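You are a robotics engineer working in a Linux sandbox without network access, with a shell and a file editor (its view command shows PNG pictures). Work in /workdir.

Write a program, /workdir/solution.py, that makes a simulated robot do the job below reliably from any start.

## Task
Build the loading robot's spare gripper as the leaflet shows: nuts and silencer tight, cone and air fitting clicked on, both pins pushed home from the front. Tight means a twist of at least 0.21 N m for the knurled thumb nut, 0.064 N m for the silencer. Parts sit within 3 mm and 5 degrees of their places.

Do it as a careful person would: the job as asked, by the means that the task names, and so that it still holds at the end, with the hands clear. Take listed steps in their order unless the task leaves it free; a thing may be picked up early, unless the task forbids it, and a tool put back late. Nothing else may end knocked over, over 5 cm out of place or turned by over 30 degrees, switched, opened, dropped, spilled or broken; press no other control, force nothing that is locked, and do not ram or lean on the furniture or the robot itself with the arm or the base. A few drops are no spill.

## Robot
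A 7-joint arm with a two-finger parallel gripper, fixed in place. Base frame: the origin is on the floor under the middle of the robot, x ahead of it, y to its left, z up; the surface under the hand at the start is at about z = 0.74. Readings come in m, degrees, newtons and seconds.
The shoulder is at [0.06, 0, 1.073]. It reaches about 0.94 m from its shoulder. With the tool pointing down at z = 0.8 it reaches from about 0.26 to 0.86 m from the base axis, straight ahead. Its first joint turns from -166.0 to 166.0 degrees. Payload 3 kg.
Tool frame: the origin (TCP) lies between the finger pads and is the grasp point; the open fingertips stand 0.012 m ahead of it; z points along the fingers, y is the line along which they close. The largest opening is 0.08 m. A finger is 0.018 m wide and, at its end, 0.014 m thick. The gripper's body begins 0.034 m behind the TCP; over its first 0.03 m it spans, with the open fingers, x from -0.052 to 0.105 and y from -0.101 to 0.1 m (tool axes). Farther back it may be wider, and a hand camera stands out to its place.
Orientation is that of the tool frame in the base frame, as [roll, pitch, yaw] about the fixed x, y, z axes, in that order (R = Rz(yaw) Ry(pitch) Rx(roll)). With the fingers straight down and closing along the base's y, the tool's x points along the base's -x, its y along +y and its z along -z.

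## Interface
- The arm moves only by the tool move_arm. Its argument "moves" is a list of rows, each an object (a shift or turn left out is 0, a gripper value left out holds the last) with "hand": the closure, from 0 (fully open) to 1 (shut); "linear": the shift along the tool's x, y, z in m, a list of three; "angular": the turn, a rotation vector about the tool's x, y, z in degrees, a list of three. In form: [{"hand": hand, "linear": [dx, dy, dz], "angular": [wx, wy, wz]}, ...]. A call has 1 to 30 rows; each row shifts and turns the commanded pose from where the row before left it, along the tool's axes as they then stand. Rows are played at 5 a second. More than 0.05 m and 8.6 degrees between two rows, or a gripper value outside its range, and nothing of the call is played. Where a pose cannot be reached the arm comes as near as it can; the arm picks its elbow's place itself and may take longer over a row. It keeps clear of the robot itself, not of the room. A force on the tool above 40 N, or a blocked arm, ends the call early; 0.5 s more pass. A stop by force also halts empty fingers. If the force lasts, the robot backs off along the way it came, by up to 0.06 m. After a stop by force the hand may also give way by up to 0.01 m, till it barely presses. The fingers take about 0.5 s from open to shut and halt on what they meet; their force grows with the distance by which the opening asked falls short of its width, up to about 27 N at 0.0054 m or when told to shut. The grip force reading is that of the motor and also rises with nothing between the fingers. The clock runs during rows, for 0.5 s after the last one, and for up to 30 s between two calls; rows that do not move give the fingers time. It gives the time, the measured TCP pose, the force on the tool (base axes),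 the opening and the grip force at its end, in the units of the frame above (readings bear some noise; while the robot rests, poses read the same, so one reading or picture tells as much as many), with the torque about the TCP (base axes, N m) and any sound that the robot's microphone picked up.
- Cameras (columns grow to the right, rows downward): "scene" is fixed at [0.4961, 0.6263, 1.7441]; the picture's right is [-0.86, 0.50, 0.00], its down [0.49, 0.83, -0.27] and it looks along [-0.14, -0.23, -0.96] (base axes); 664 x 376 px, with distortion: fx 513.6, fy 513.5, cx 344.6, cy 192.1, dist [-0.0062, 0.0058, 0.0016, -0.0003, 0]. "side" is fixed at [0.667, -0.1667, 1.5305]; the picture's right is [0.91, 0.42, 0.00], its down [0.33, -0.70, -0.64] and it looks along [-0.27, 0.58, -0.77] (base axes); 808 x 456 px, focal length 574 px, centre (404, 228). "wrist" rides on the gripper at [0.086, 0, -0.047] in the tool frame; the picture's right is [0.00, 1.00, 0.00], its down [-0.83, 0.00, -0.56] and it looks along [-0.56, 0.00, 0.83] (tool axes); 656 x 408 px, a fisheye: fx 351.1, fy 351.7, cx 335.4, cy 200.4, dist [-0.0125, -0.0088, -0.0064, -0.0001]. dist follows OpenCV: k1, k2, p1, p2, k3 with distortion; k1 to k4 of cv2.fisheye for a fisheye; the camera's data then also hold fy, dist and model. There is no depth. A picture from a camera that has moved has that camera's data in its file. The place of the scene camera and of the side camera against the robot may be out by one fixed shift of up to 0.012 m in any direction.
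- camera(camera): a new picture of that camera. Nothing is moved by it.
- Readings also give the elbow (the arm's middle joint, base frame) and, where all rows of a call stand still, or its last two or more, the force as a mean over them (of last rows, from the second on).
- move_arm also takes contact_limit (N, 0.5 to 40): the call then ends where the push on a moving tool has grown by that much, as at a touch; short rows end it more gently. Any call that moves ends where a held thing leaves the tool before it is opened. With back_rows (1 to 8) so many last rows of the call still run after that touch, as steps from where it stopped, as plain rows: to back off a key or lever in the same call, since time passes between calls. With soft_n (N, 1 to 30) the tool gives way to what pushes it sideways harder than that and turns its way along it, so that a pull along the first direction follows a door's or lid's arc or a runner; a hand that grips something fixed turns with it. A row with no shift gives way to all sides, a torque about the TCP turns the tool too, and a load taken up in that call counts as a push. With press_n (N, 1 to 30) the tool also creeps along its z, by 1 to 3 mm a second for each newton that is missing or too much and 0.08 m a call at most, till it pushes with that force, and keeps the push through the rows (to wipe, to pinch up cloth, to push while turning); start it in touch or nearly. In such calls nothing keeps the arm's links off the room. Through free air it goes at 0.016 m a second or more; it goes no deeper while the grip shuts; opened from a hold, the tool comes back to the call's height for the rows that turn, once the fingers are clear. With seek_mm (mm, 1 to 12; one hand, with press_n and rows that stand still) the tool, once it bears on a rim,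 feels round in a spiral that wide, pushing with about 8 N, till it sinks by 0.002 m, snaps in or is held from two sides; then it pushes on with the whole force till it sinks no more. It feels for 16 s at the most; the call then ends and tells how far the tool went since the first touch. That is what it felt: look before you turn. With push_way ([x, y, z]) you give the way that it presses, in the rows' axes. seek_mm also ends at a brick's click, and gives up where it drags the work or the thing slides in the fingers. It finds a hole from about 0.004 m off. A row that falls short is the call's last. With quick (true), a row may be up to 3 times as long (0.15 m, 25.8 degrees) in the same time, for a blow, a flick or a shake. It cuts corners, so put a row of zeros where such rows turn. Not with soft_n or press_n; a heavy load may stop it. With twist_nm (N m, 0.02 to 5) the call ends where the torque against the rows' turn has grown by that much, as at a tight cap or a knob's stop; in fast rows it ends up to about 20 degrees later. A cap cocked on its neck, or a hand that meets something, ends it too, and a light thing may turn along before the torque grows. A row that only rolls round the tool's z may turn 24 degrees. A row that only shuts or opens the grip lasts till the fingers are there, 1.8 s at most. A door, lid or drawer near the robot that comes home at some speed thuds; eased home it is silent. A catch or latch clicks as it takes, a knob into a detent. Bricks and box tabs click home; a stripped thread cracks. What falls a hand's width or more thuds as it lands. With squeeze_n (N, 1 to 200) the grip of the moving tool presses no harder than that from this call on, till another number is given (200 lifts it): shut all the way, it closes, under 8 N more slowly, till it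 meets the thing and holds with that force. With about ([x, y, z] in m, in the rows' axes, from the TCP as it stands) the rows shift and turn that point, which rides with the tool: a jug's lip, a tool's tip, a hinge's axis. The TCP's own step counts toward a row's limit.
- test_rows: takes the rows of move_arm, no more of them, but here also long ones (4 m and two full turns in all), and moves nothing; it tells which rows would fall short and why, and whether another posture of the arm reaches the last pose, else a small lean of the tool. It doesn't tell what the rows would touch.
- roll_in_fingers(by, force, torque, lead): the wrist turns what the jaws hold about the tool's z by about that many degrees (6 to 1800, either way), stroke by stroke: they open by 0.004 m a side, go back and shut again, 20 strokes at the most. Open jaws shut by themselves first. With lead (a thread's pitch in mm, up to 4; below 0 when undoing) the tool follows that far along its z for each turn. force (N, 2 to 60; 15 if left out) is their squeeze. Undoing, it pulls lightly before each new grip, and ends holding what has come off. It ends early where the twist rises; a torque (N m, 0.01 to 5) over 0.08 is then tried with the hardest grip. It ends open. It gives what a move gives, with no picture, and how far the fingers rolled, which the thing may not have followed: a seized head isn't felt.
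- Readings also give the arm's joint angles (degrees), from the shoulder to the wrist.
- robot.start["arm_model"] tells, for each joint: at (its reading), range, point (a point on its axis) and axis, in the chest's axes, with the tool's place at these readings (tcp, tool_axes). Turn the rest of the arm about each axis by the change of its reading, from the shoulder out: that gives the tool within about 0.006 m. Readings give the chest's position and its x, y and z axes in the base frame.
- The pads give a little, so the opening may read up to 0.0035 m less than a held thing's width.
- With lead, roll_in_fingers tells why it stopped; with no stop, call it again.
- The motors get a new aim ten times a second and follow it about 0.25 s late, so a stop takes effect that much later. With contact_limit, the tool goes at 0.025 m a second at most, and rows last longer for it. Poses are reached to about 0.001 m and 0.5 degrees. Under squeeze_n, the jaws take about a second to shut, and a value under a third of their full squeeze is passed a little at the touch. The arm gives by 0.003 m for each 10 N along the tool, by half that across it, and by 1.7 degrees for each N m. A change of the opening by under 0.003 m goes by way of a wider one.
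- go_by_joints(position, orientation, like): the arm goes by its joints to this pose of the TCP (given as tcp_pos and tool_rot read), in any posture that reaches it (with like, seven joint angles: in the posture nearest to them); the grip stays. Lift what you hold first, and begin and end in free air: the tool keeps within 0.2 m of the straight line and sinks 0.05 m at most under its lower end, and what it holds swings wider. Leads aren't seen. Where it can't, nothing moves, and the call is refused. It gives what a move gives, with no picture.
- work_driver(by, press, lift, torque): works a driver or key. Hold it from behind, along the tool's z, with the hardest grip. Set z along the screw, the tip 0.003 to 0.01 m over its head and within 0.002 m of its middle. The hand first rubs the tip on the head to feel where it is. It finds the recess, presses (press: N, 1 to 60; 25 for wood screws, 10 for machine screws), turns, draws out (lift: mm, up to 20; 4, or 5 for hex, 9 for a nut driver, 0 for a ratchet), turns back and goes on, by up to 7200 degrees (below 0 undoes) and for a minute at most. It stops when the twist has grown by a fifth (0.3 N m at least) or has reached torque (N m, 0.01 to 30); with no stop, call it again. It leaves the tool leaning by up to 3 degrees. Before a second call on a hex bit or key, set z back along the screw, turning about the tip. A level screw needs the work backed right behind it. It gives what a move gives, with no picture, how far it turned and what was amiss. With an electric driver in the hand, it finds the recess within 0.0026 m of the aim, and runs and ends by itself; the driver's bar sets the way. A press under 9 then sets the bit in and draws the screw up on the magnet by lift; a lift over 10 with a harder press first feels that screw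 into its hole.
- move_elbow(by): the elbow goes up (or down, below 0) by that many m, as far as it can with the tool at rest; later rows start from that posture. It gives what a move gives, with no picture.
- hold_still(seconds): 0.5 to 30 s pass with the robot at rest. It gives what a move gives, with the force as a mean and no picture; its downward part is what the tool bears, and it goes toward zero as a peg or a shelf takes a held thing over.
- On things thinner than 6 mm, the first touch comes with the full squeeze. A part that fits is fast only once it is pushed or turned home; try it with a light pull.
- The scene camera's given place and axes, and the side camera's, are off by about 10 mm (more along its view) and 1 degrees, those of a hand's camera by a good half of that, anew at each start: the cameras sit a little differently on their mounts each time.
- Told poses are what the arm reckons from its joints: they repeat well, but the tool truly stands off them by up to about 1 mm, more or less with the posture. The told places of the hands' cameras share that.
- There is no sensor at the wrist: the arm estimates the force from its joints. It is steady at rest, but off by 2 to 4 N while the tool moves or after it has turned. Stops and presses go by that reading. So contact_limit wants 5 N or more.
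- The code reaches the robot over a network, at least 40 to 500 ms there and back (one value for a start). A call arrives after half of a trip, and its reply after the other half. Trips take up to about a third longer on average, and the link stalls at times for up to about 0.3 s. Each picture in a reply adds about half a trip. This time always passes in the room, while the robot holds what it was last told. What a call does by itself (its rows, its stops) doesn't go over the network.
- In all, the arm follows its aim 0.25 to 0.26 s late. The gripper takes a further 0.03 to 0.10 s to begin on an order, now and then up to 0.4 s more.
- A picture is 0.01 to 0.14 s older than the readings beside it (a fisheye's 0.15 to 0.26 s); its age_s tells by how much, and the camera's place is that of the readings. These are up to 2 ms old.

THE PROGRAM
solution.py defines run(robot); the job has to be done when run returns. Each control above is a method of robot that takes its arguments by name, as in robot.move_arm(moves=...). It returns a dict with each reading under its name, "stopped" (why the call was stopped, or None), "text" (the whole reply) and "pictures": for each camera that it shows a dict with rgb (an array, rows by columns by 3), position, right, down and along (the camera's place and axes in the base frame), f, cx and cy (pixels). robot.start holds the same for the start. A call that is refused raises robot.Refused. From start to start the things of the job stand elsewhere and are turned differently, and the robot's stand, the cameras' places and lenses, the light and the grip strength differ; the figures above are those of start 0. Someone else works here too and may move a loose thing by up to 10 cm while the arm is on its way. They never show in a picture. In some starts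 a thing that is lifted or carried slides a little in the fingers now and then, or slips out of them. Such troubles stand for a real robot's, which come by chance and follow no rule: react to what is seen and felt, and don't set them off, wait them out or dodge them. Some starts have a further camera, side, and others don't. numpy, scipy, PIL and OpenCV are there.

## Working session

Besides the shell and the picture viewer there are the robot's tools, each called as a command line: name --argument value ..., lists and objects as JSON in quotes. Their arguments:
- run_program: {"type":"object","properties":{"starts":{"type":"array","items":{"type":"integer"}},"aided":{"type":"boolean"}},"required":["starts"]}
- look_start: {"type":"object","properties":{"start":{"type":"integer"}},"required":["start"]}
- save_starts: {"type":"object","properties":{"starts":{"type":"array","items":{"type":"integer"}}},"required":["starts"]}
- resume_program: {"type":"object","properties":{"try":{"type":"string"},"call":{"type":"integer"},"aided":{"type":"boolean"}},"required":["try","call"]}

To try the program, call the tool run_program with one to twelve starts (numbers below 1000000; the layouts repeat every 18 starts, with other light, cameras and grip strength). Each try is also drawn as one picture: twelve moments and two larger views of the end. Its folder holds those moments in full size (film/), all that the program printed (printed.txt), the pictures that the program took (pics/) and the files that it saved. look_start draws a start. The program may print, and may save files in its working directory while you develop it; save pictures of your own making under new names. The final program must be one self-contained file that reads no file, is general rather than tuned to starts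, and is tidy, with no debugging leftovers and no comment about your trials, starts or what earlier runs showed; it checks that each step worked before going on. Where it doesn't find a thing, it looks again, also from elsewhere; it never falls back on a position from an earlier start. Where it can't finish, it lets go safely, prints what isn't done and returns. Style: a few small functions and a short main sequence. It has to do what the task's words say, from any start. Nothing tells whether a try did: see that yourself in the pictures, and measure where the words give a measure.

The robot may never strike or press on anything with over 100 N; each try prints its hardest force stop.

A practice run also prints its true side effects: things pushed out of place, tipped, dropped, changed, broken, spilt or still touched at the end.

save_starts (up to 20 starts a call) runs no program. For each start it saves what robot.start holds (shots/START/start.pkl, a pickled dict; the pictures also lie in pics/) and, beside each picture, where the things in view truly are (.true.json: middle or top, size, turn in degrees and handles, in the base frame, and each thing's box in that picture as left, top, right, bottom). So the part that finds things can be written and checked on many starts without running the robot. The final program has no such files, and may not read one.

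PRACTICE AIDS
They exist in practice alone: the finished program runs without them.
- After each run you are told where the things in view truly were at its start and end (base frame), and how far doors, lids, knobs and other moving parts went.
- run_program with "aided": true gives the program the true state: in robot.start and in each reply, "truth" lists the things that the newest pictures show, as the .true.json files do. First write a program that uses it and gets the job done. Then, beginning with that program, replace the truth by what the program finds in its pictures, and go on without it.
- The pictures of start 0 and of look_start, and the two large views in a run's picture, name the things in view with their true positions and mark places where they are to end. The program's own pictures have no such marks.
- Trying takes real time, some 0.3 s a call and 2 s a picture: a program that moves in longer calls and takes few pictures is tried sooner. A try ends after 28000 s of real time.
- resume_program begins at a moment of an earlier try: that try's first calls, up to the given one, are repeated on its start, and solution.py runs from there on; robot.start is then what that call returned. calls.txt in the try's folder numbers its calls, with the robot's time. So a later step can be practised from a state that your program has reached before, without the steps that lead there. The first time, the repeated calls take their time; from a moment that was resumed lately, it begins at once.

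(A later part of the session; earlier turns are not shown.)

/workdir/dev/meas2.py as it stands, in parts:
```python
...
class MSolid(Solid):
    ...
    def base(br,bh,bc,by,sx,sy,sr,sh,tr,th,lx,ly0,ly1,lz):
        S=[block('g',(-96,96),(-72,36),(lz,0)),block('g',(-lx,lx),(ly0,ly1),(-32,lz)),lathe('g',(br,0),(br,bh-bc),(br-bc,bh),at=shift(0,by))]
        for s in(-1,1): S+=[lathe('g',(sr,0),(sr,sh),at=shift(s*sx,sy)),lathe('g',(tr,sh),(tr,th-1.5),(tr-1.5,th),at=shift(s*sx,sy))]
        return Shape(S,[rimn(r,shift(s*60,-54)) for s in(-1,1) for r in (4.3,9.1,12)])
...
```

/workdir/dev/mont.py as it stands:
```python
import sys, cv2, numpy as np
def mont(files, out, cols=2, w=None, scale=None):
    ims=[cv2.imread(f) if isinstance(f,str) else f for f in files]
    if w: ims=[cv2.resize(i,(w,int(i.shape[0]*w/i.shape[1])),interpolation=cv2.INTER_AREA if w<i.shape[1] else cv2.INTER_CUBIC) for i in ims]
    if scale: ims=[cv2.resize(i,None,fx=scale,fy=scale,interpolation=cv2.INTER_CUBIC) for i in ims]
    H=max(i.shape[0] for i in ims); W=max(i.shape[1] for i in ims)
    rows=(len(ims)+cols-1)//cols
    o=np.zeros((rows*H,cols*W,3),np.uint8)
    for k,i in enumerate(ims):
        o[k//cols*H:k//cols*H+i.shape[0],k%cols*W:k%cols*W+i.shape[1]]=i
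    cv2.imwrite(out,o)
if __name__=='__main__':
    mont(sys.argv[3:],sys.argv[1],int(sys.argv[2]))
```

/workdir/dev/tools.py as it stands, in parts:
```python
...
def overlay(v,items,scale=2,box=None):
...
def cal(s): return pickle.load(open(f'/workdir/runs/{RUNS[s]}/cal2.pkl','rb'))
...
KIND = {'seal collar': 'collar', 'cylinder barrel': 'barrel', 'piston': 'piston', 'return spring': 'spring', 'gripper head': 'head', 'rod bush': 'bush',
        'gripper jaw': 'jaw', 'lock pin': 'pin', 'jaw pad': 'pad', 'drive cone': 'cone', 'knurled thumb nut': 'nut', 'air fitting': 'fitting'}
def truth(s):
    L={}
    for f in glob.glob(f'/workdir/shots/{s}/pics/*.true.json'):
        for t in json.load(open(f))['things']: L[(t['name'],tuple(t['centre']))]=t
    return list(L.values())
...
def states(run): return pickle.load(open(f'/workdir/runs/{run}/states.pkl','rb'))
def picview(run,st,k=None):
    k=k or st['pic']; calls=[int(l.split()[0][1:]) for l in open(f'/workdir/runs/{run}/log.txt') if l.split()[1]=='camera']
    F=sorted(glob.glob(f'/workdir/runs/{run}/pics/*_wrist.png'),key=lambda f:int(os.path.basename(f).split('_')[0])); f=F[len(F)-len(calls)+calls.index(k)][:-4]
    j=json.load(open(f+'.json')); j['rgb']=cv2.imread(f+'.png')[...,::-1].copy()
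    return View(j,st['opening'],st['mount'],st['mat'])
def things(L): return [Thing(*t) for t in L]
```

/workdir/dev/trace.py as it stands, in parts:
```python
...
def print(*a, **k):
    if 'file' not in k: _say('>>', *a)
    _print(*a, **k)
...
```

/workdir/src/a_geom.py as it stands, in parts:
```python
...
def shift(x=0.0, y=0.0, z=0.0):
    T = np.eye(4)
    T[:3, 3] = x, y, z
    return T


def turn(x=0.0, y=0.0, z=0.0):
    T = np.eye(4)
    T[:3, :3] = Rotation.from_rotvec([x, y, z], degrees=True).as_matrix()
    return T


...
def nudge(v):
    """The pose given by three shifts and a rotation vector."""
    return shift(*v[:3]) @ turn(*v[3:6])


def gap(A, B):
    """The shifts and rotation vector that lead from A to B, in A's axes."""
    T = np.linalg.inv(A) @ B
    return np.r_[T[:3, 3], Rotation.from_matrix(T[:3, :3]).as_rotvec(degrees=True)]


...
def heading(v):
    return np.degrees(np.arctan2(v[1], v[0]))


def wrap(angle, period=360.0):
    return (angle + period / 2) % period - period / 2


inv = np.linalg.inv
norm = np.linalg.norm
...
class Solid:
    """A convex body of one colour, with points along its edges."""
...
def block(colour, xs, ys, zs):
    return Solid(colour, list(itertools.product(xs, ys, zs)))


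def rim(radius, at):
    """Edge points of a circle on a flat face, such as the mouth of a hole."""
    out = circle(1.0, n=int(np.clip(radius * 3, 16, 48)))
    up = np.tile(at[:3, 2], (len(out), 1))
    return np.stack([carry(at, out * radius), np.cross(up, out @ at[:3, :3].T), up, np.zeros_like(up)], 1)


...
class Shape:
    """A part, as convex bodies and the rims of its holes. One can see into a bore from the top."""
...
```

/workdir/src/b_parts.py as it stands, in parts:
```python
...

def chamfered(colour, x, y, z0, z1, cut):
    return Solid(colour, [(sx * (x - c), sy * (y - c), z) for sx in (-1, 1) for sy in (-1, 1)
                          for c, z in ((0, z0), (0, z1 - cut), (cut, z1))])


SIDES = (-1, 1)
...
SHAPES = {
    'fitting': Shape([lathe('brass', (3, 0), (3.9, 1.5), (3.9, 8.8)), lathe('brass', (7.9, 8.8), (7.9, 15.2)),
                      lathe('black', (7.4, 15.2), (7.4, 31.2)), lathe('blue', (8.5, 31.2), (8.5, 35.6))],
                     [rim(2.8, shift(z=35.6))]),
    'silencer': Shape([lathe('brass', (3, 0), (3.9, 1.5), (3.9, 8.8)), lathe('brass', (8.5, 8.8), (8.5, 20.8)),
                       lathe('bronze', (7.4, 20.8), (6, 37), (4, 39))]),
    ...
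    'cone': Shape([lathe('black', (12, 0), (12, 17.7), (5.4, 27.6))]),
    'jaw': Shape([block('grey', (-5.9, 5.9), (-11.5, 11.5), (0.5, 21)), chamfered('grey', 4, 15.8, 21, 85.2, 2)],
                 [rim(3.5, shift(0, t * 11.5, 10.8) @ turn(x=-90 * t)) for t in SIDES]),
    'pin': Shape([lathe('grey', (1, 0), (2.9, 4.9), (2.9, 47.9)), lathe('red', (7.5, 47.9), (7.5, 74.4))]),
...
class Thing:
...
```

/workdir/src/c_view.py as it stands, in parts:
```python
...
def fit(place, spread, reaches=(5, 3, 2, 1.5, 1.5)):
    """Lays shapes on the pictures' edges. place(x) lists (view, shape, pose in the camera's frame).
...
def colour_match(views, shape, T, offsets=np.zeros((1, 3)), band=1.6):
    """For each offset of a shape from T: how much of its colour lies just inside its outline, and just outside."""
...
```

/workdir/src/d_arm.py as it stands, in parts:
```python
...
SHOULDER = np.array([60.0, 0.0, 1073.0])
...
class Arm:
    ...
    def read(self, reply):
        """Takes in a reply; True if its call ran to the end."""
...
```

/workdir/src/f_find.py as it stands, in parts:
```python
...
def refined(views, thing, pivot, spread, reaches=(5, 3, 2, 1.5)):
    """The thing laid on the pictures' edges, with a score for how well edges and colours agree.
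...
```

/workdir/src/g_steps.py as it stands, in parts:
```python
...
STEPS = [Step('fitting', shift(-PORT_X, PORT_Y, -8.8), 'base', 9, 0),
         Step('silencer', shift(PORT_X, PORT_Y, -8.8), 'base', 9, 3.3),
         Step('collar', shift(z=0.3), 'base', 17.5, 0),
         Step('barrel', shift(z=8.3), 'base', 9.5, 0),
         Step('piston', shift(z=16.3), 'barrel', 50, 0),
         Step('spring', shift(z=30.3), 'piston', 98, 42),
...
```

View /tmp/o.png

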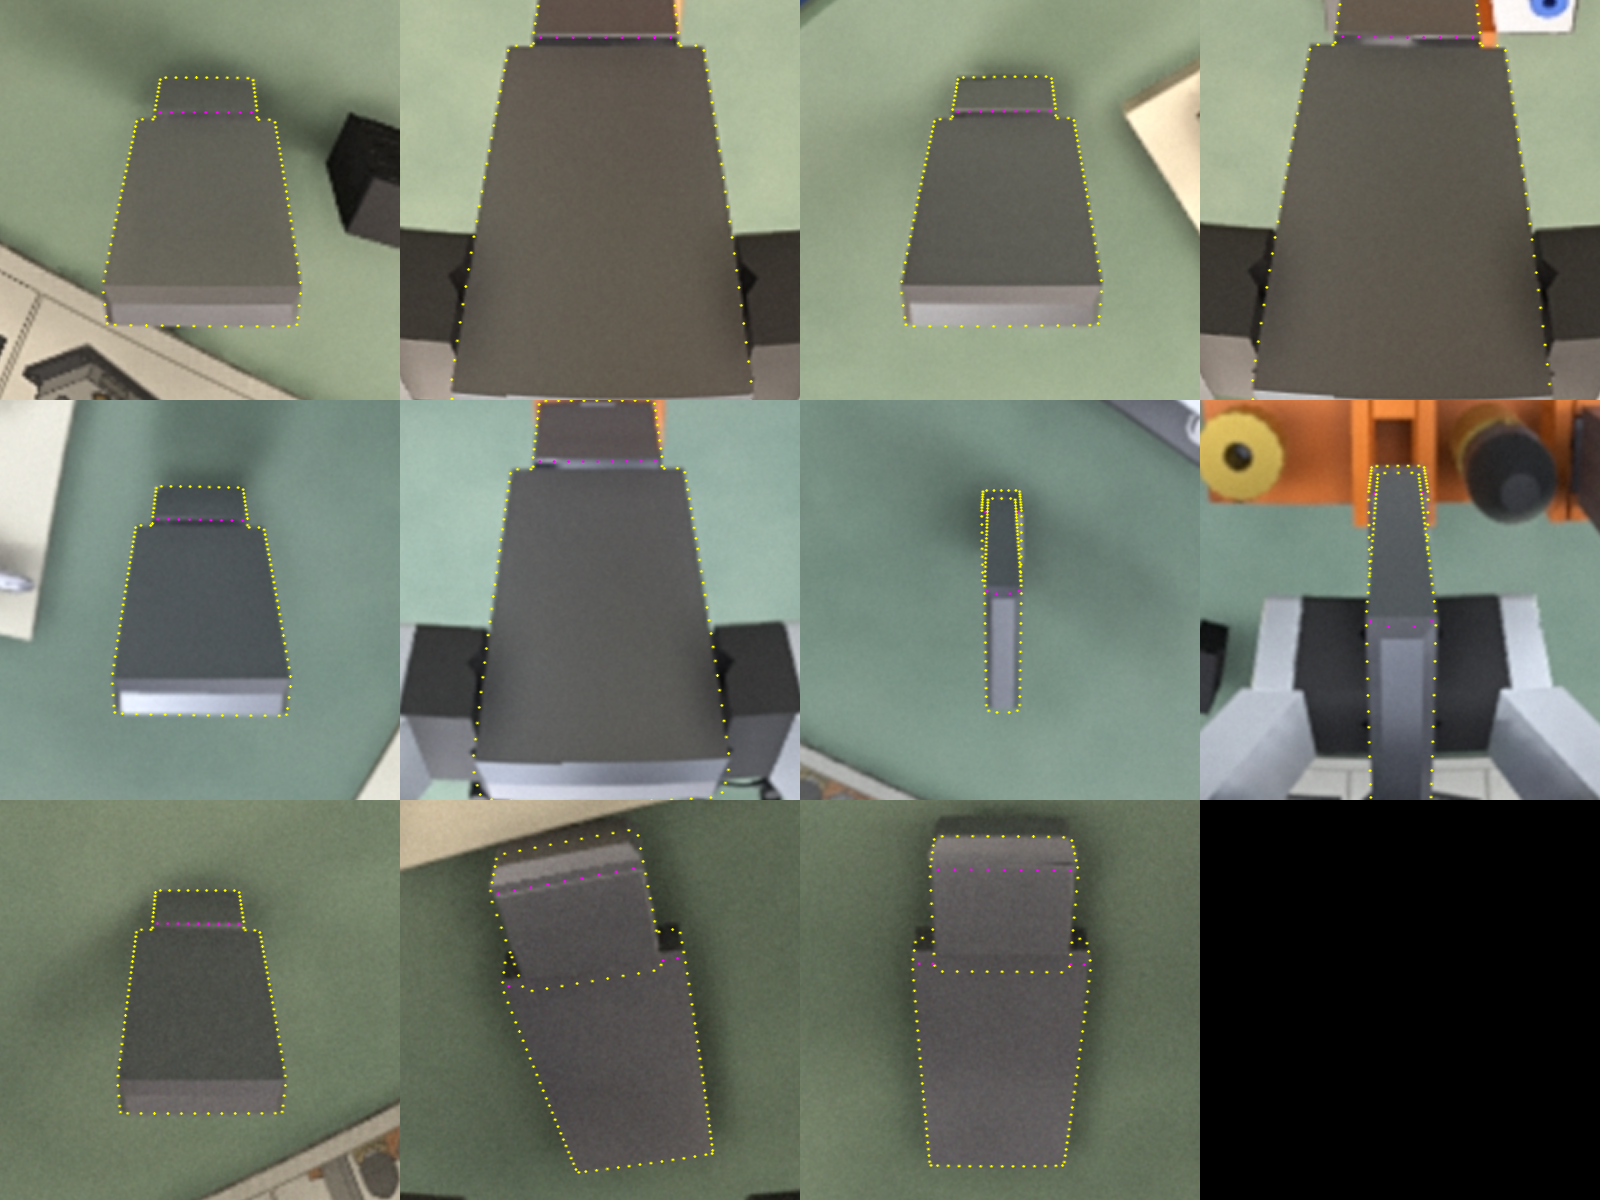

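```bash
cd /workdir && python3 - <<'P'
s=open('src/b_parts.py').read()
s=s.replace('''def chamfered(colour, x, y, z0, z1, cut):
    return Solid(colour, [(sx * (x - c), sy * (y - c), z) for sx in (-1, 1) for sy in (-1, 1)
                          for c, z in ((0, z0), (0, z1 - cut), (cut, z1))])
''','''def chamfered(colour, x, y, *profile):
    """A bar from its half widths and (inset, height) pairs."""
    return Solid(colour, [(sx * (x - inset), sy * (y - inset), z) for sx in SIDES for sy in SIDES for inset, z in profile])
''')
s=s.replace('''    'jaw': Shape([block('grey', (-5.9, 5.9), (-11.5, 11.5), (0.5, 21)), chamfered('grey', 4, 15.8, 21, 85.2, 2)],
                 [rim(3.5, shift(0, t * 11.5, 10.8) @ turn(x=-90 * t)) for t in SIDES]),''','''    'jaw': Shape([chamfered('grey', 5.9, 11.9, (1, 0), (0, 2), (0, 22.2)),
                  chamfered('grey', 4, 16, (0, 22.2), (0, 81.3), (1.5, 84.2))],
                 [rim(3.5, shift(0, t * 11.9, 11) @ turn(x=-90 * t)) for t in SIDES]),''')
open('src/b_parts.py','w').write(s)
P
sed -n '/^#66[0-9] /,/^#71[0-9] /p' runs/012_start18/trace.txt | grep -v "went since" | cut -c1-200; cat > /tmp/a1.py <<'P'
exec(open('/workdir/dev/tools.py').read())
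run='012_start18'; S=states(run); ims=[]
for key,st in S.items():
    if key[1]=='regard' and key[0]>670 and st['load'][0]=='jaw':
        v=picview(run,st); T=st['pose']@st['load'][1]
        ims.append(overlay(v,[(SHAPES['jaw'],T)]+[(t.shape,t.pose) for t in things(st['built']) if t.kind=='head'],1.2))
ims+=[ims[0]*0]*(4-len(ims))
cv2.imwrite('/tmp/o.png',np.vstack([np.hstack(ims[:2]),np.hstack(ims[2:])]))
P
OMP_NUM_THREADS=1 python3 /tmp/a1.py
```

```text
#662 976s   regard [-0.9 -0.1 -0.   0.  -1.2 -0.1] 0.6 0.6 err [0.2 1.4 1.7] tilt 92
#668 984s   look True [0.77, 0.77] moved [-1.3  0.7 -0.6  0.3  1.2  0.1] err [-0.5  1.1  2. ] tilt 92
#669 984s   plan jaw[359, -51, -25]z-0.1 1.00 c20.8 lean 35/60 roll -14/47 w31.6 at [-10.7   0.   45. ]
#675 993s   grasp w 31.7 off [-0.2  0.2 -0.2  0.2  0.2 -0.3] F [-1.3  1.3  1. ] g 25.4
#678 999s   regard [ 0.  0.  0. -0. -0. -0.] 0.13 0.13 err [ 1.7 -0.   1.3] tilt 4
#688 1059s   push False [29.5, 22.6, 20.4, 17.5, 17.3, 14.3] at [-2.  -2.4 14.3] F [-3.7 -4.4  2.4]
#690 1060s   regard [ 0.  0.  0. -0. -0. -0.] 0.08 0.14 err [ 0.3  0.2 -7. ] tilt 12
#700 1121s   push False [29.9, 14.4, 12.9, 11.1, 8.8] at [-2.8  1.3  8.8] F [5.9 5.8 2.5]
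#702 1122s   regard [ 0.  0.  0. -0. -0. -0.] 0.15 0.2 err [ -0.6  -0.5 -11.8] tilt 10
#708 1140s   push True [30.0, 9.2, -8.2] at [-3.5 -0.5 -8.2] F [-0.3 -0.7 -1.5]
#710 1143s   fasten True  left -10.0 F [-0.7 -0.8  1.7]
```

View /tmp/o.png

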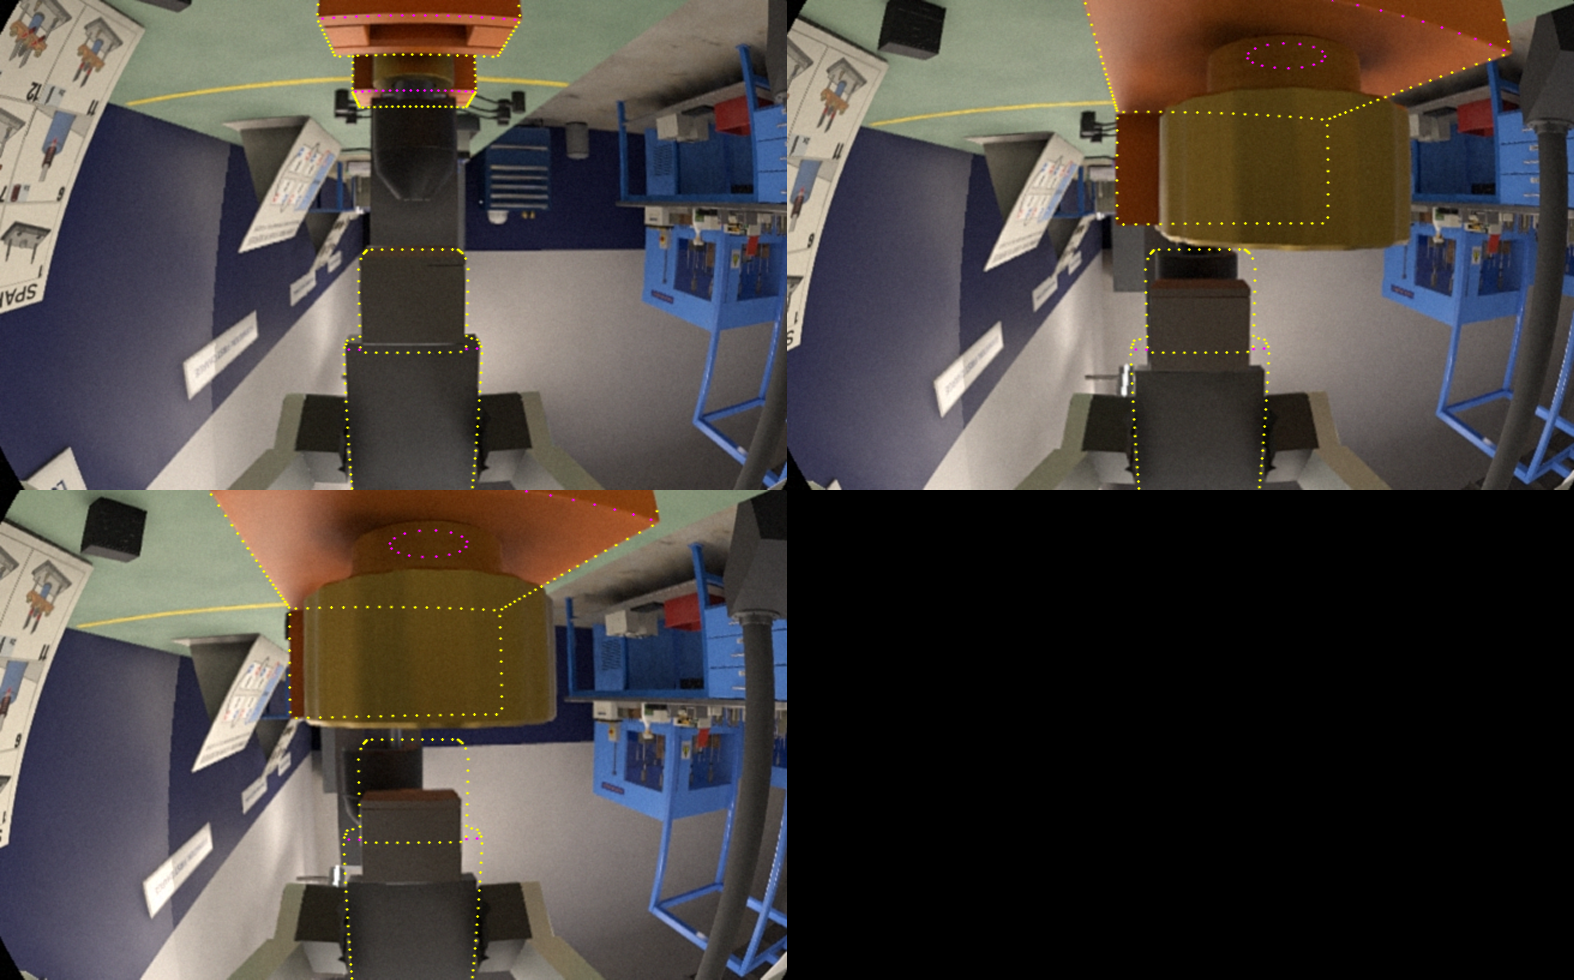

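```bash
cd /workdir && cat > /tmp/a3.py <<'P'
exec(open('/workdir/dev/tools.py').read())
np.set_printoptions(precision=1)
for run in sys.argv[1:]:
    S=states(run); print(run)
    for key,st in S.items():
        if key[1] not in('inspect','regard'): continue
        v=picview(run,st); built=things(st['built']); base=st['base']
        if key[1]=='regard':
            v.screens=built+[Thing(st['load'][0],st['pose']@st['load'][1])]; kind=st['load'][0]
            if norm((st['pose']-base)[:2,3])>110: continue
        else:
            step=STEPS[st['step']]; kind=step.kind; v.screens=built+[Thing(kind,base@step.seat)]
        t0=time.time()
        x,share=fit(lambda x:[(v,t.shape,inv(v.pose)@shift(*x)@t.pose) for t in built if t.kind in('base','head')],[.5,.5,.25],(4,2.5,1.5,1.5))
        s=f'{key[1][0]} {kind[:4]} {x@base[:3,:3]} {share:.2f}'
        if key[1]=='inspect':
            v.screens=[Thing(t.kind,shift(*x)@t.pose) for t in built]; out=[]
            for sh in (0*x,x):
                seat=shift(*sh)@base@step.seat
                if kind=='jaw': seat=seat@shift(z=-.2)
                r=refined([v],Thing(kind,seat),seat,[.7,.7,2,.7,.7,.7],(4,2.5,1.5)); out.append(f'{(inv(seat)@r.pose)[2,3]:.1f}')
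            s+=' P '+'>'.join(out)
        print(s,end=' | ' if key[1]=='regard' else '\n')
P
OMP_NUM_THREADS=1 python3 /tmp/a3.py 012_start32 012_start19 | cut -c1-200
```

```text
012_start32
r fitt [-0.   0.  -0.1] 0.86 | i fitt [0.2 0.6 0.1] 0.93 P -0.5>-0.8
r sile [-0.8  0.3 -0.2] 0.85 | i sile [-0.2 -0.1 -0.3] 0.71 P -0.5>-0.2
r coll [ 0.2 -0.3 -0.1] 0.83 | i coll [ 0.3 -0.  -0.1] 0.76 P -2.2>-2.2
r barr [ 0.3 -0.4 -0.1] 0.87 | i barr [ 0.3 -0.1 -0.1] 0.70 P -1.3>-1.2
r pist [ 0.3 -0.1 -0.1] 0.72 | r pist [ 0.4  0.2 -0.5] 0.76 | r pist [ 0.1 -0.3 -0.2] 0.59 | i pist [ 0.2 -0.  -0.3] 0.80 P -0.2>-0.0
r spri [ 0.4  0.1 -0.1] 0.80 | i spri [ 0.  -0.1 -0.5] 0.78 P -0.2>0.2
r head [0.  0.1 0. ] 0.95 | i head [-0.1  0.  -0.1] 0.91 P -1.8>-1.7
r nut [ 0.7  0.1 -0.1] 0.61 | i nut [ 0.5 -0.7 -0.6] 0.64 P -1.5>-0.7
r nut [-0.  0. -0.] 0.94 | i nut [ 0.1 -0.3 -0.5] 0.59 P -1.3>-0.7
r bush [ 0.8  0.1 -0.3] 0.85 | i bush [ 0.3 -0.5 -0.6] 0.62 P -1.1>-0.4
r cone [ 0.5 -0.2 -0.7] 0.62 | i cone [ 0.3 -0.6 -0.5] 0.68 P -1.2>-1.2
r jaw [ 0.3 -0.2  0.1] 0.61 | i jaw [ 0.2 -0.3 -0.3] 0.63 P -0.1>0.2
r jaw [ 0.1 -0.4  0.1] 0.74 | i jaw [ 0.7 -0.2 -0.4] 0.69 P 0.0>0.6
r pin [ 0.6 -0.9 -0.5] 0.84 | i pin [ 0.4 -0.8 -0.6] 0.66 P 2.4>1.5
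i pin [ 0.2 -0.5 -0.7] 0.75 P 2.4>1.7
i pin [ 0.1 -0.8 -0.7] 0.70 P 2.4>1.4
i pin [ 0.4 -0.3 -0.6] 0.71 P 2.0>1.5
i pin [ 0.2 -0.4 -0.6] 0.75 P 0.1>0.8
r pin [-0.   0.2 -0.8] 0.82 | i pin [ 0.4 -0.9 -0.8] 0.73 P 2.7>1.6
i pin [ 0.2 -0.3 -0.7] 0.72 P 1.5>1.1
r pad [ 0.5 -0.5 -0.3] 0.70 | i pad [ 0.2 -0.6 -0.3] 0.68 P -1.8>-1.3
r pad [ 0.2 -0.3  0.1] 0.64 | i pad [ 0.4 -0.4 -0.4] 0.64 P -1.1>-0.6
012_start19
r fitt [-0.2  0.3 -0.1] 0.87 | i fitt [0.1 0.3 0.1] 0.88 P 0.1>-0.1
r sile [0.1 0.  0. ] 0.73 | i sile [0.  0.  0.1] 0.73 P 0.4>0.2
r coll [ 0. -0.  0.] 0.88 | i coll [-0.  -0.1 -0. ] 0.75 P -0.5>-0.4
r barr [0.1 0.  0.1] 0.81 | i barr [-0.1 -0.1 -0.1] 0.91 P -0.3>-0.2
r pist [-0.2  0.1  0.3] 0.80 | i pist [ 0.3  0.1 -0.1] 0.87 P 1.0>1.0
r spri [ 0.2 -0.  -0. ] 0.83 | i spri [ 0.   0.  -0.1] 0.80 P 0.4>0.5
r head [0. 0. 0.] 0.00 | i head [0.1 0.1 0.1] 0.75 P -0.4>-0.5
r nut [0.  0.2 0.1] 0.73 | i nut [ 0.4  0.1 -0.1] 0.86 P 0.5>0.5
r nut [ 0.2  0.  -0.5] 0.94 | i nut [ 0.4  0.7 -0.2] 0.83 P 1.5>1.5
r bush [ 0.1  0.6 -0.2] 0.99 | i bush [ 0.3 -0.   0. ] 0.84 P 0.6>0.5
r cone [0.2 0.5 0.2] 0.72 | i cone [0.2 0.3 0.1] 0.89 P 0.6>0.4
r jaw [ 0.2  0.6 -0.1] 0.61 | i jaw [ 0.9 -0.4 -0.3] 0.82 P 0.3>0.7
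r jaw [ 0.5 -0.3 -0.3] 0.89 | i jaw [ 0.8 -0.2 -0.3] 0.80 P 0.9>1.4
r pin [ 0.7 -0.1 -0.2] 0.83 | i pin [0.1 0.4 0. ] 0.71 P 0.8>1.2
r pin [ 0.1  0.  -0. ] 0.90 | i pin [-0.2  0.2  0.2] 0.86 P 1.0>1.2
r pad [ 0.   0.9 -0. ] 0.77 | i pad [-0.5  0.4 -0.2] 0.84 P -0.2>-0.2
r pad [0.1 0.3 0.1] 0.57 | i pad [ 0.2  0.4 -0.1] 0.87 P 0.4>0.3
```

```bash
cd /workdir && sed -n '/^#31[0-9] .*PISTON/,/SPRING/p' runs/012_start32/trace.txt | grep -v "went since" | cut -c1-200; sed -n '/^#5[0-9][0-9] .*BUSH/,/CONE/p' runs/012_start24/trace.txt | cut -c1-200;  sed -n '/^#6[0-9][0-9] .*JAW/,/JAW/p' runs/012_start18/trace.txt | cut -c1-200; cat > /tmp/a4.py <<'P'
exec(open('/workdir/dev/tools.py').read())
np.set_printoptions(precision=1)
for run in sys.argv[1:]:
    S=states(run); print(run)
    for key,st in S.items():
        if key[1]!='regard': continue
        v=picview(run,st); kind=st['load'][0]; P=st['pose']; held=st['before']
        if kind=='jaw': held=held@shift(z=.5)
        R=[]
        ax=(P@held)[:3,2]
        for sl in [0*Z]+[d*ax for d in (-10,-5,5,10)]:
            for pitch in (0,-8,8):
                T0=shift(*sl)@P@turn(y=pitch)@held
                pose=lambda x:P@nudge(x)@inv(P)@T0
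                x,share=fit(lambda x:[(v,SHAPES[kind],inv(v.pose)@pose(x))],[1.5,.2,2,.3,4,.3],(5,3,2,1.5))
                c=np.subtract(*colour_match([v],SHAPES[kind],pose(x)))[0]
                R.append((share,c,gap(P@held,pose(x))))
        b=max(R,key=lambda r:r[0]); o=max([r for r in R if norm(r[2][:3]-b[2][:3])>2.5] or [(0,0,np.zeros(6))],key=lambda r:r[0])
        f=lambda r:f'{r[0]:.2f}/{r[1]:.2f} {r[2][:3]} {norm(r[2][3:]):.0f}d'
        print(key[0],kind[:4],f(R[0]),'| best',f(b) if norm(b[2][:3]-R[0][2][:3])>.6 else '=','| other',f(o))
P
OMP_NUM_THREADS=1 python3 /tmp/a4.py 012_start32 012_start18 | cut -c1-200
```

```text
#312 444s PISTON cpu 35
#314 447s   look True [0.85, 0.85] moved [-0.9 -0.5 -0.   0.  -0.   1.4] err [-0.4 -2.   0. ] tilt 0
#315 447s   plan piston[-195, 120, 24] 0.80 c0.9 lean 0/0 roll -21/-26 w11.8 at [-0. -0. 99.]
#321 456s   grasp w 11.6 off [-0.5  0.5  0.1  0.1  0.2  0. ] F [0.1 1.4 0.7] g 37.8
#324 460s   regard [ 0.  0.  0. -0. -0.  0.] 0.18 0.18 err [ 3.9 -3.6 17.7] tilt 6
#336 520s   push False [59.3, 54.8, 6.3, 4.7, 4.9, 4.7] at [-4.7  2.2  4.7] F [-2.6 -0.7 -0.9]
#338 522s   regard [-0.4 -0.1  0.6  0.  -1.1 -0. ] 0.53 0.53 err [-0.9 -1.9  4.1] tilt 3
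#348 584s   push False [58.3, 53.3, 5.5, 3.6, 3.8] at [-1.9  1.6  3.9] F [-1.8 -1.8  2.3]
#350 586s   regard [ 0.7  0.   4.3  0.2 -1.9  0. ] 0.54 0.65 err [-0.8 -1.  -0.7] tilt 1
#353 595s   push True [58.4, -0.7] at [ 0.5  0.1 -0.7] F [0.  1.3 2.3]
#355 598s   fasten True  left -0.7 F [0.9 1.3 3.8]
#359 603s   inspect -0.2 [(-0.2, 0.67), (8.3, 0.5), (11.7, 0.5)] err [-0.5 -1.   0.4] tilt 0
#359 603s SPRING cpu 36
#580 872s BUSH cpu 78
#582 876s   look True [0.93, 0.92] moved [-1.2 -1.6 -0.   0.  -0.  -0.2] err [ 0.8 -2.1 -0.6] tilt 0
#583 876s   plan bush[-176, 112, -13] 0.92 c4.0 lean 0/0 roll -52/27 w24.6 at [ 0.  0. 34.]
#588 884s   grasp w 24.4 off [0.6 0.2 0.  0.1 0.1 0.1] F [ 0.2 -0.4 -0.5] g 42.2
#591 888s   regard [-0.5 -0.  -1.4  0.  -0.3  0. ] 0.79 0.79 err [1.4 0.5 1.5] tilt 0
#595 915s     ! ['the tool went since the first touch: [-0.0003, -0.0015, -0.0002]']
#597 917s   push True [67.5, 12.6, 1.2] at [-1.2 -1.3  1.2] F [0.3 1.1 0.9]
#599 920s   fasten True  left 0.7 F [-0.6  1.7  5.1]
#603 926s   inspect 0.3 [(0.3, 0.69), (4.4, 0.35), (8.5, 0.32)] err [ 0.4  0.4 -0.3] tilt 0
#603 926s CONE cpu 78
#623 890s JAW cpu 53
#625 894s   look True [0.78, 0.79] moved [ 0.3 -0.2  0.   0.  -0.  -0.6] err [-0.1  0.   0.1] tilt 0
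#626 894s   plan jaw[22, 142, 10] 0.79 c1.6 lean 0/0 roll -82/39 w31.6 at [-0.  0. 74.]
#632 902s   grasp w 31.9 off [ 0.1  0.1  0.1  0.2 -0.2  0.3] F [-0.4  0.5  0.1] g 24.9
#635 908s   regard [ 1.5  0.  -3.1 -0.1  0.1 -0. ] 0.59 0.59 err [ 0.2 -0.3  2.9] tilt 0
#639 922s     ! ['the tool went since the first touch: [0.0001, -0.0041, 0.0002]', 'stopped in row 7: it sank and bears again, or is held from two sides; the commanded pose is now the measured one']
#642 941s     ! ['the tool went since the first touch: [0.0012, 0.0018, -0.0016]']
#644 943s   push True [30.0, 2.2, 4.1, 2.1, 0.8] at [-1.6 -1.1  0.8] F [ 0.2 -1.1  0.5]
#646 946s   fasten True  left 0.8 F [ 0.2 -1.2  0. ]
#650 952s   inspect -0.1 [(-0.1, 0.69), (4.3, 0.51), (7.5, 0.46)] err [-0.6 -0.2  0.9] tilt 0
#650 952s JAW cpu 54
012_start32
42 fitt 0.76/0.79 [-0.4  0.7  0.8] 0d | best = | other 0.35/0.77 [-2.5  4.8  5. ] 10d
60 sile 0.54/0.83 [-0.2 -0.3 -0.6] 0d | best = | other 0.16/0.44 [ 0.2 -2.7 -4.3] 4d
282 coll 0.66/0.88 [ 0.8  0.3 -1.6] 1d | best = | other 0.45/0.04 [-0.2 -0.1 -8.2] 0d
303 barr 0.80/0.86 [-0.2  0.1 -0.1] 1d | best = | other 0.30/0.56 [-0.2  0.1  8.7] 1d
324 pist 0.14/0.22 [ 1.2 -0.2 -0.3] 1d | best 0.29/0.06 [-13.6   1.9  -5.2] 8d | other 0.21/0.02 [-11.2   1.1  -9.6] 6d
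338 pist 0.58/0.48 [ 2.2 -0.6 -0.6] 1d | best = | other 0.46/0.28 [-0.6 -0.2 -5.1] 0d
350 pist 0.65/0.44 [ 0.7 -0.2 -1.4] 1d | best 0.77/0.52 [ 2.5 -0.8 -4.3] 2d | other 0.65/0.44 [ 0.7 -0.2 -1.4] 1d
372 spri 0.82/0.84 [ 0.  -0.1  1.1] 3d | best = | other 0.78/0.13 [3.4 0.1 6. ] 8d
393 head 0.86/0.86 [-0.7  0.  -0.3] 0d | best = | other 0.46/0.88 [-0.9  0.2 -4.7] 1d
414 nut 0.86/0.84 [ 1.5 -0.  -1.2] 2d | best = | other 0.15/0.00 [-2.  -0.  -9.2] 8d
556 nut 0.88/0.85 [ 1.7  0.5 -1.1] 1d | best = | other 0.15/0.00 [-3.3 -1.1 -8.6] 10d
715 bush 0.70/0.69 [-0.2 -0.1 -0. ] 1d | best = | other 0.38/0.55 [ 2.8  2.1 -4. ] 6d
741 cone 0.84/0.58 [ 1.4 -0.2 -0.2] 1d | best = | other 0.09/0.09 [ 0.8 -0.1 -4.3] 1d
760 jaw 0.97/0.33 [-0.2  0.3 -0.3] 1d | best = | other 0.73/0.16 [-2.8  0.3 -2.1] 3d
781 jaw 0.65/0.68 [-0.1  0.4 -0.1] 0d | best = | other 0.63/0.67 [-0.1 -0.7 -4. ] 1d
802 pin 0.85/0.67 [-1.1 -1.3  0.6] 2d | best = | other 0.77/0.48 [-2.6 -4.2  4.1] 4d
892 pin 0.64/0.75 [-1.2 -2.2  2. ] 2d | best = | other 0.62/0.82 [1.9 3.5 0.5] 7d
918 pin 0.83/0.81 [0.  0.2 0.1] 0d | best 0.86/0.80 [-1.7 -2.8 -2.4] 5d | other 0.83/0.81 [0.  0.2 0.1] 0d
954 pin 0.86/0.68 [-0.1 -0.5 -0.1] 0d | best = | other 0.66/0.49 [-2.2 -3.9  4.3] 3d
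997 pad 1.00/0.75 [-0.1 -0.  -0.3] 1d | best = | other 0.66/0.56 [-0.1 -1.7  4. ] 6d
1017 pad 1.00/0.76 [-0.2 -0.6 -0.8] 0d | best = | other 0.74/0.57 [-0.2  0.2 -5.8] 2d
012_start18
41 fitt 0.80/0.79 [ 0.  -1.1  0.8] 0d | best = | other 0.22/0.05 [-1.7 -4.4 -5.4] 9d
59 sile 0.38/0.00 [1.  0.9 0.1] 2d | best = | other 0.36/0.02 [-2.5 -2.2 -0.2] 7d
193 coll 0.65/0.83 [ 0.5  0.8 -0.1] 0d | best = | other 0.38/-0.01 [-0.2 -0.2 -6.7] 0d
213 barr 0.83/0.84 [ 0.1 -0.2  0.4] 0d | best = | other 0.48/0.47 [ 0.1 -0.3  8.8] 0d
233 pist 0.72/0.76 [-0.1  0.9 -0.4] 2d | best = | other 0.55/0.66 [ 0.2 -1.   4.2] 0d
254 spri 0.62/0.84 [ 0.8 -1.3  1.5] 1d | best 0.70/0.13 [ 1.1 -1.9  5.7] 4d | other 0.62/0.84 [ 0.8 -1.3  1.5] 1d
286 head 0.87/0.85 [-1.1  0.  -1.7] 2d | best = | other 0.40/0.47 [ 1.7 -0.   0.2] 6d
308 nut 0.91/0.84 [-0.5  0.7 -0.1] 1d | best = | other 0.27/0.01 [ -1.7   2.2 -10.6] 10d
440 nut 0.88/0.82 [-0.4  0.4  0.3] 1d | best = | other 0.35/0.49 [ 2.8 -2.9  4.2] 13d
589 bush 0.72/0.83 [-0.5 -0.8  1.3] 1d | best = | other 0.43/0.84 [-1.7 -2.8  3. ] 5d
613 cone 0.62/0.32 [ 0.1 -0.7  1.1] 1d | best 0.85/0.33 [ 0.1 -1.9  1.2] 6d | other 0.38/0.36 [-0.1  1.5  0.9] 6d
635 jaw 0.97/0.25 [-0.5  0.2  0.4] 0d | best = | other 0.76/0.27 [-2.8  0.1  3.6] 3d
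662 jaw 0.50/0.72 [ 1.4 -0.3  1.2] 1d | best 0.60/0.81 [ 2.6 -0.1 -1.2] 3d | other 0.57/0.50 [-6.3 -0.   4. ] 5d
678 jaw 0.83/-0.62 [ 3.6 -0.1 -1. ] 2d | best 0.89/-0.62 [ 3.  -0.1 -1.2] 0d | other 0.54/-0.33 [ 5.1 -0.   1.2] 6d
690 jaw 0.32/-0.12 [ 4.3 -0.4 -0.6] 3d | best 0.64/-0.45 [ 4.4 -0.4  6.9] 5d | other 0.40/-0.44 [ 3.3 -0.3  9.5] 2d
702 jaw 0.20/0.00 [ 2.  -0.2  1.3] 3d | best 0.78/-0.40 [ 6.3 -0.3 12.6] 8d | other 0.28/-0.05 [ -6.3  -0.4 -11.8] 4d
730 pin 0.81/0.50 [-0.1 -0.2  1. ] 1d | best 0.97/0.20 [ 5.4 10.1  1.4] 8d | other 0.96/0.50 [-0.2 -0.3  4.4] 0d
```

```bash
cd /workdir && cat > /tmp/a5.py <<'P'
exec(open('/workdir/dev/tools.py').read())
for s in range(18):
    L=sorted((round(float(np.hypot(t['centre'][0]*1000-60,t['centre'][1]*1000))),KIND[t['name']]) for t in truth(s)); b=cal(s)[0]
    print(s,'base r',round(np.hypot(*(b[:2,3]-SHOULDER[:2]))),'az',round(heading(b[:3,3]-SHOULDER)),'rel',round(wrap(heading(b[:3,1])-heading(b[:3,3]-SHOULDER))),L[:3],L[-3:])
P
OMP_NUM_THREADS=1 python3 /tmp/a5.py
```

```text
0 base r 523 az 47 rel -2 [(371, 'head'), (431, 'pin'), (431, 'piston')] [(697, 'jaw'), (699, 'pad'), (714, 'spring')]
1 base r 530 az -36 rel -9 [(357, 'head'), (397, 'jaw'), (401, 'spring')] [(678, 'cone'), (720, 'pad'), (720, 'piston')]
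2 base r 585 az 57 rel -12 [(403, 'head'), (441, 'pad'), (442, 'pin')] [(750, 'jaw'), (771, 'piston'), (794, 'cone')]
3 base r 472 az 48 rel -3 [(352, 'head'), (386, 'pin'), (415, 'pin')] [(622, 'fitting'), (628, 'barrel'), (762, 'pad')]
4 base r 570 az 13 rel -13 [(434, 'pin'), (446, 'pin'), (477, 'piston')] [(718, 'cone'), (718, 'nut'), (748, 'jaw')]
5 base r 627 az 52 rel -7 [(479, 'head'), (511, 'pin'), (518, 'spring')] [(760, 'jaw'), (787, 'jaw'), (789, 'barrel')]
6 base r 585 az 57 rel -12 [(437, 'pad'), (453, 'pin'), (463, 'spring')] [(749, 'bush'), (764, 'nut'), (813, 'cone')]
7 base r 550 az 63 rel -18 [(380, 'head'), (398, 'pin'), (405, 'pin')] [(696, 'bush'), (757, 'collar'), (768, 'cone')]
8 base r 523 az 14 rel -15 [(385, 'pin'), (394, 'bush'), (396, 'head')] [(629, 'barrel'), (714, 'piston'), (794, 'collar')]
9 base r 528 az 53 rel -8 [(356, 'jaw'), (371, 'head'), (414, 'pin')] [(675, 'fitting'), (708, 'collar'), (742, 'jaw')]
10 base r 473 az 16 rel -16 [(314, 'spring'), (335, 'pin'), (348, 'head')] [(604, 'barrel'), (625, 'bush'), (640, 'collar')]
11 base r 456 az 4 rel -4 [(334, 'head'), (366, 'pin'), (396, 'pin')] [(641, 'piston'), (669, 'cone'), (688, 'pad')]
12 base r 537 az 58 rel -13 [(370, 'pad'), (370, 'pin'), (417, 'head')] [(698, 'jaw'), (715, 'cone'), (818, 'piston')]
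13 base r 528 az 53 rel -8 [(350, 'jaw'), (407, 'head'), (414, 'pin')] [(663, 'cone'), (736, 'pad'), (743, 'piston')]
14 base r 438 az -60 rel 15 [(313, 'collar'), (329, 'head'), (374, 'pin')] [(584, 'pad'), (625, 'pad'), (646, 'fitting')]
15 base r 527 az 53 rel -8 [(353, 'head'), (395, 'pin'), (435, 'pin')] [(668, 'jaw'), (682, 'pad'), (779, 'pad')]
16 base r 609 az -7 rel 7 [(447, 'head'), (546, 'pin'), (547, 'nut')] [(761, 'bush'), (771, 'pad'), (774, 'fitting')]
17 base r 523 az 47 rel -2 [(330, 'pad'), (376, 'head'), (427, 'nut')] [(678, 'collar'), (708, 'pad'), (727, 'bush')]
```

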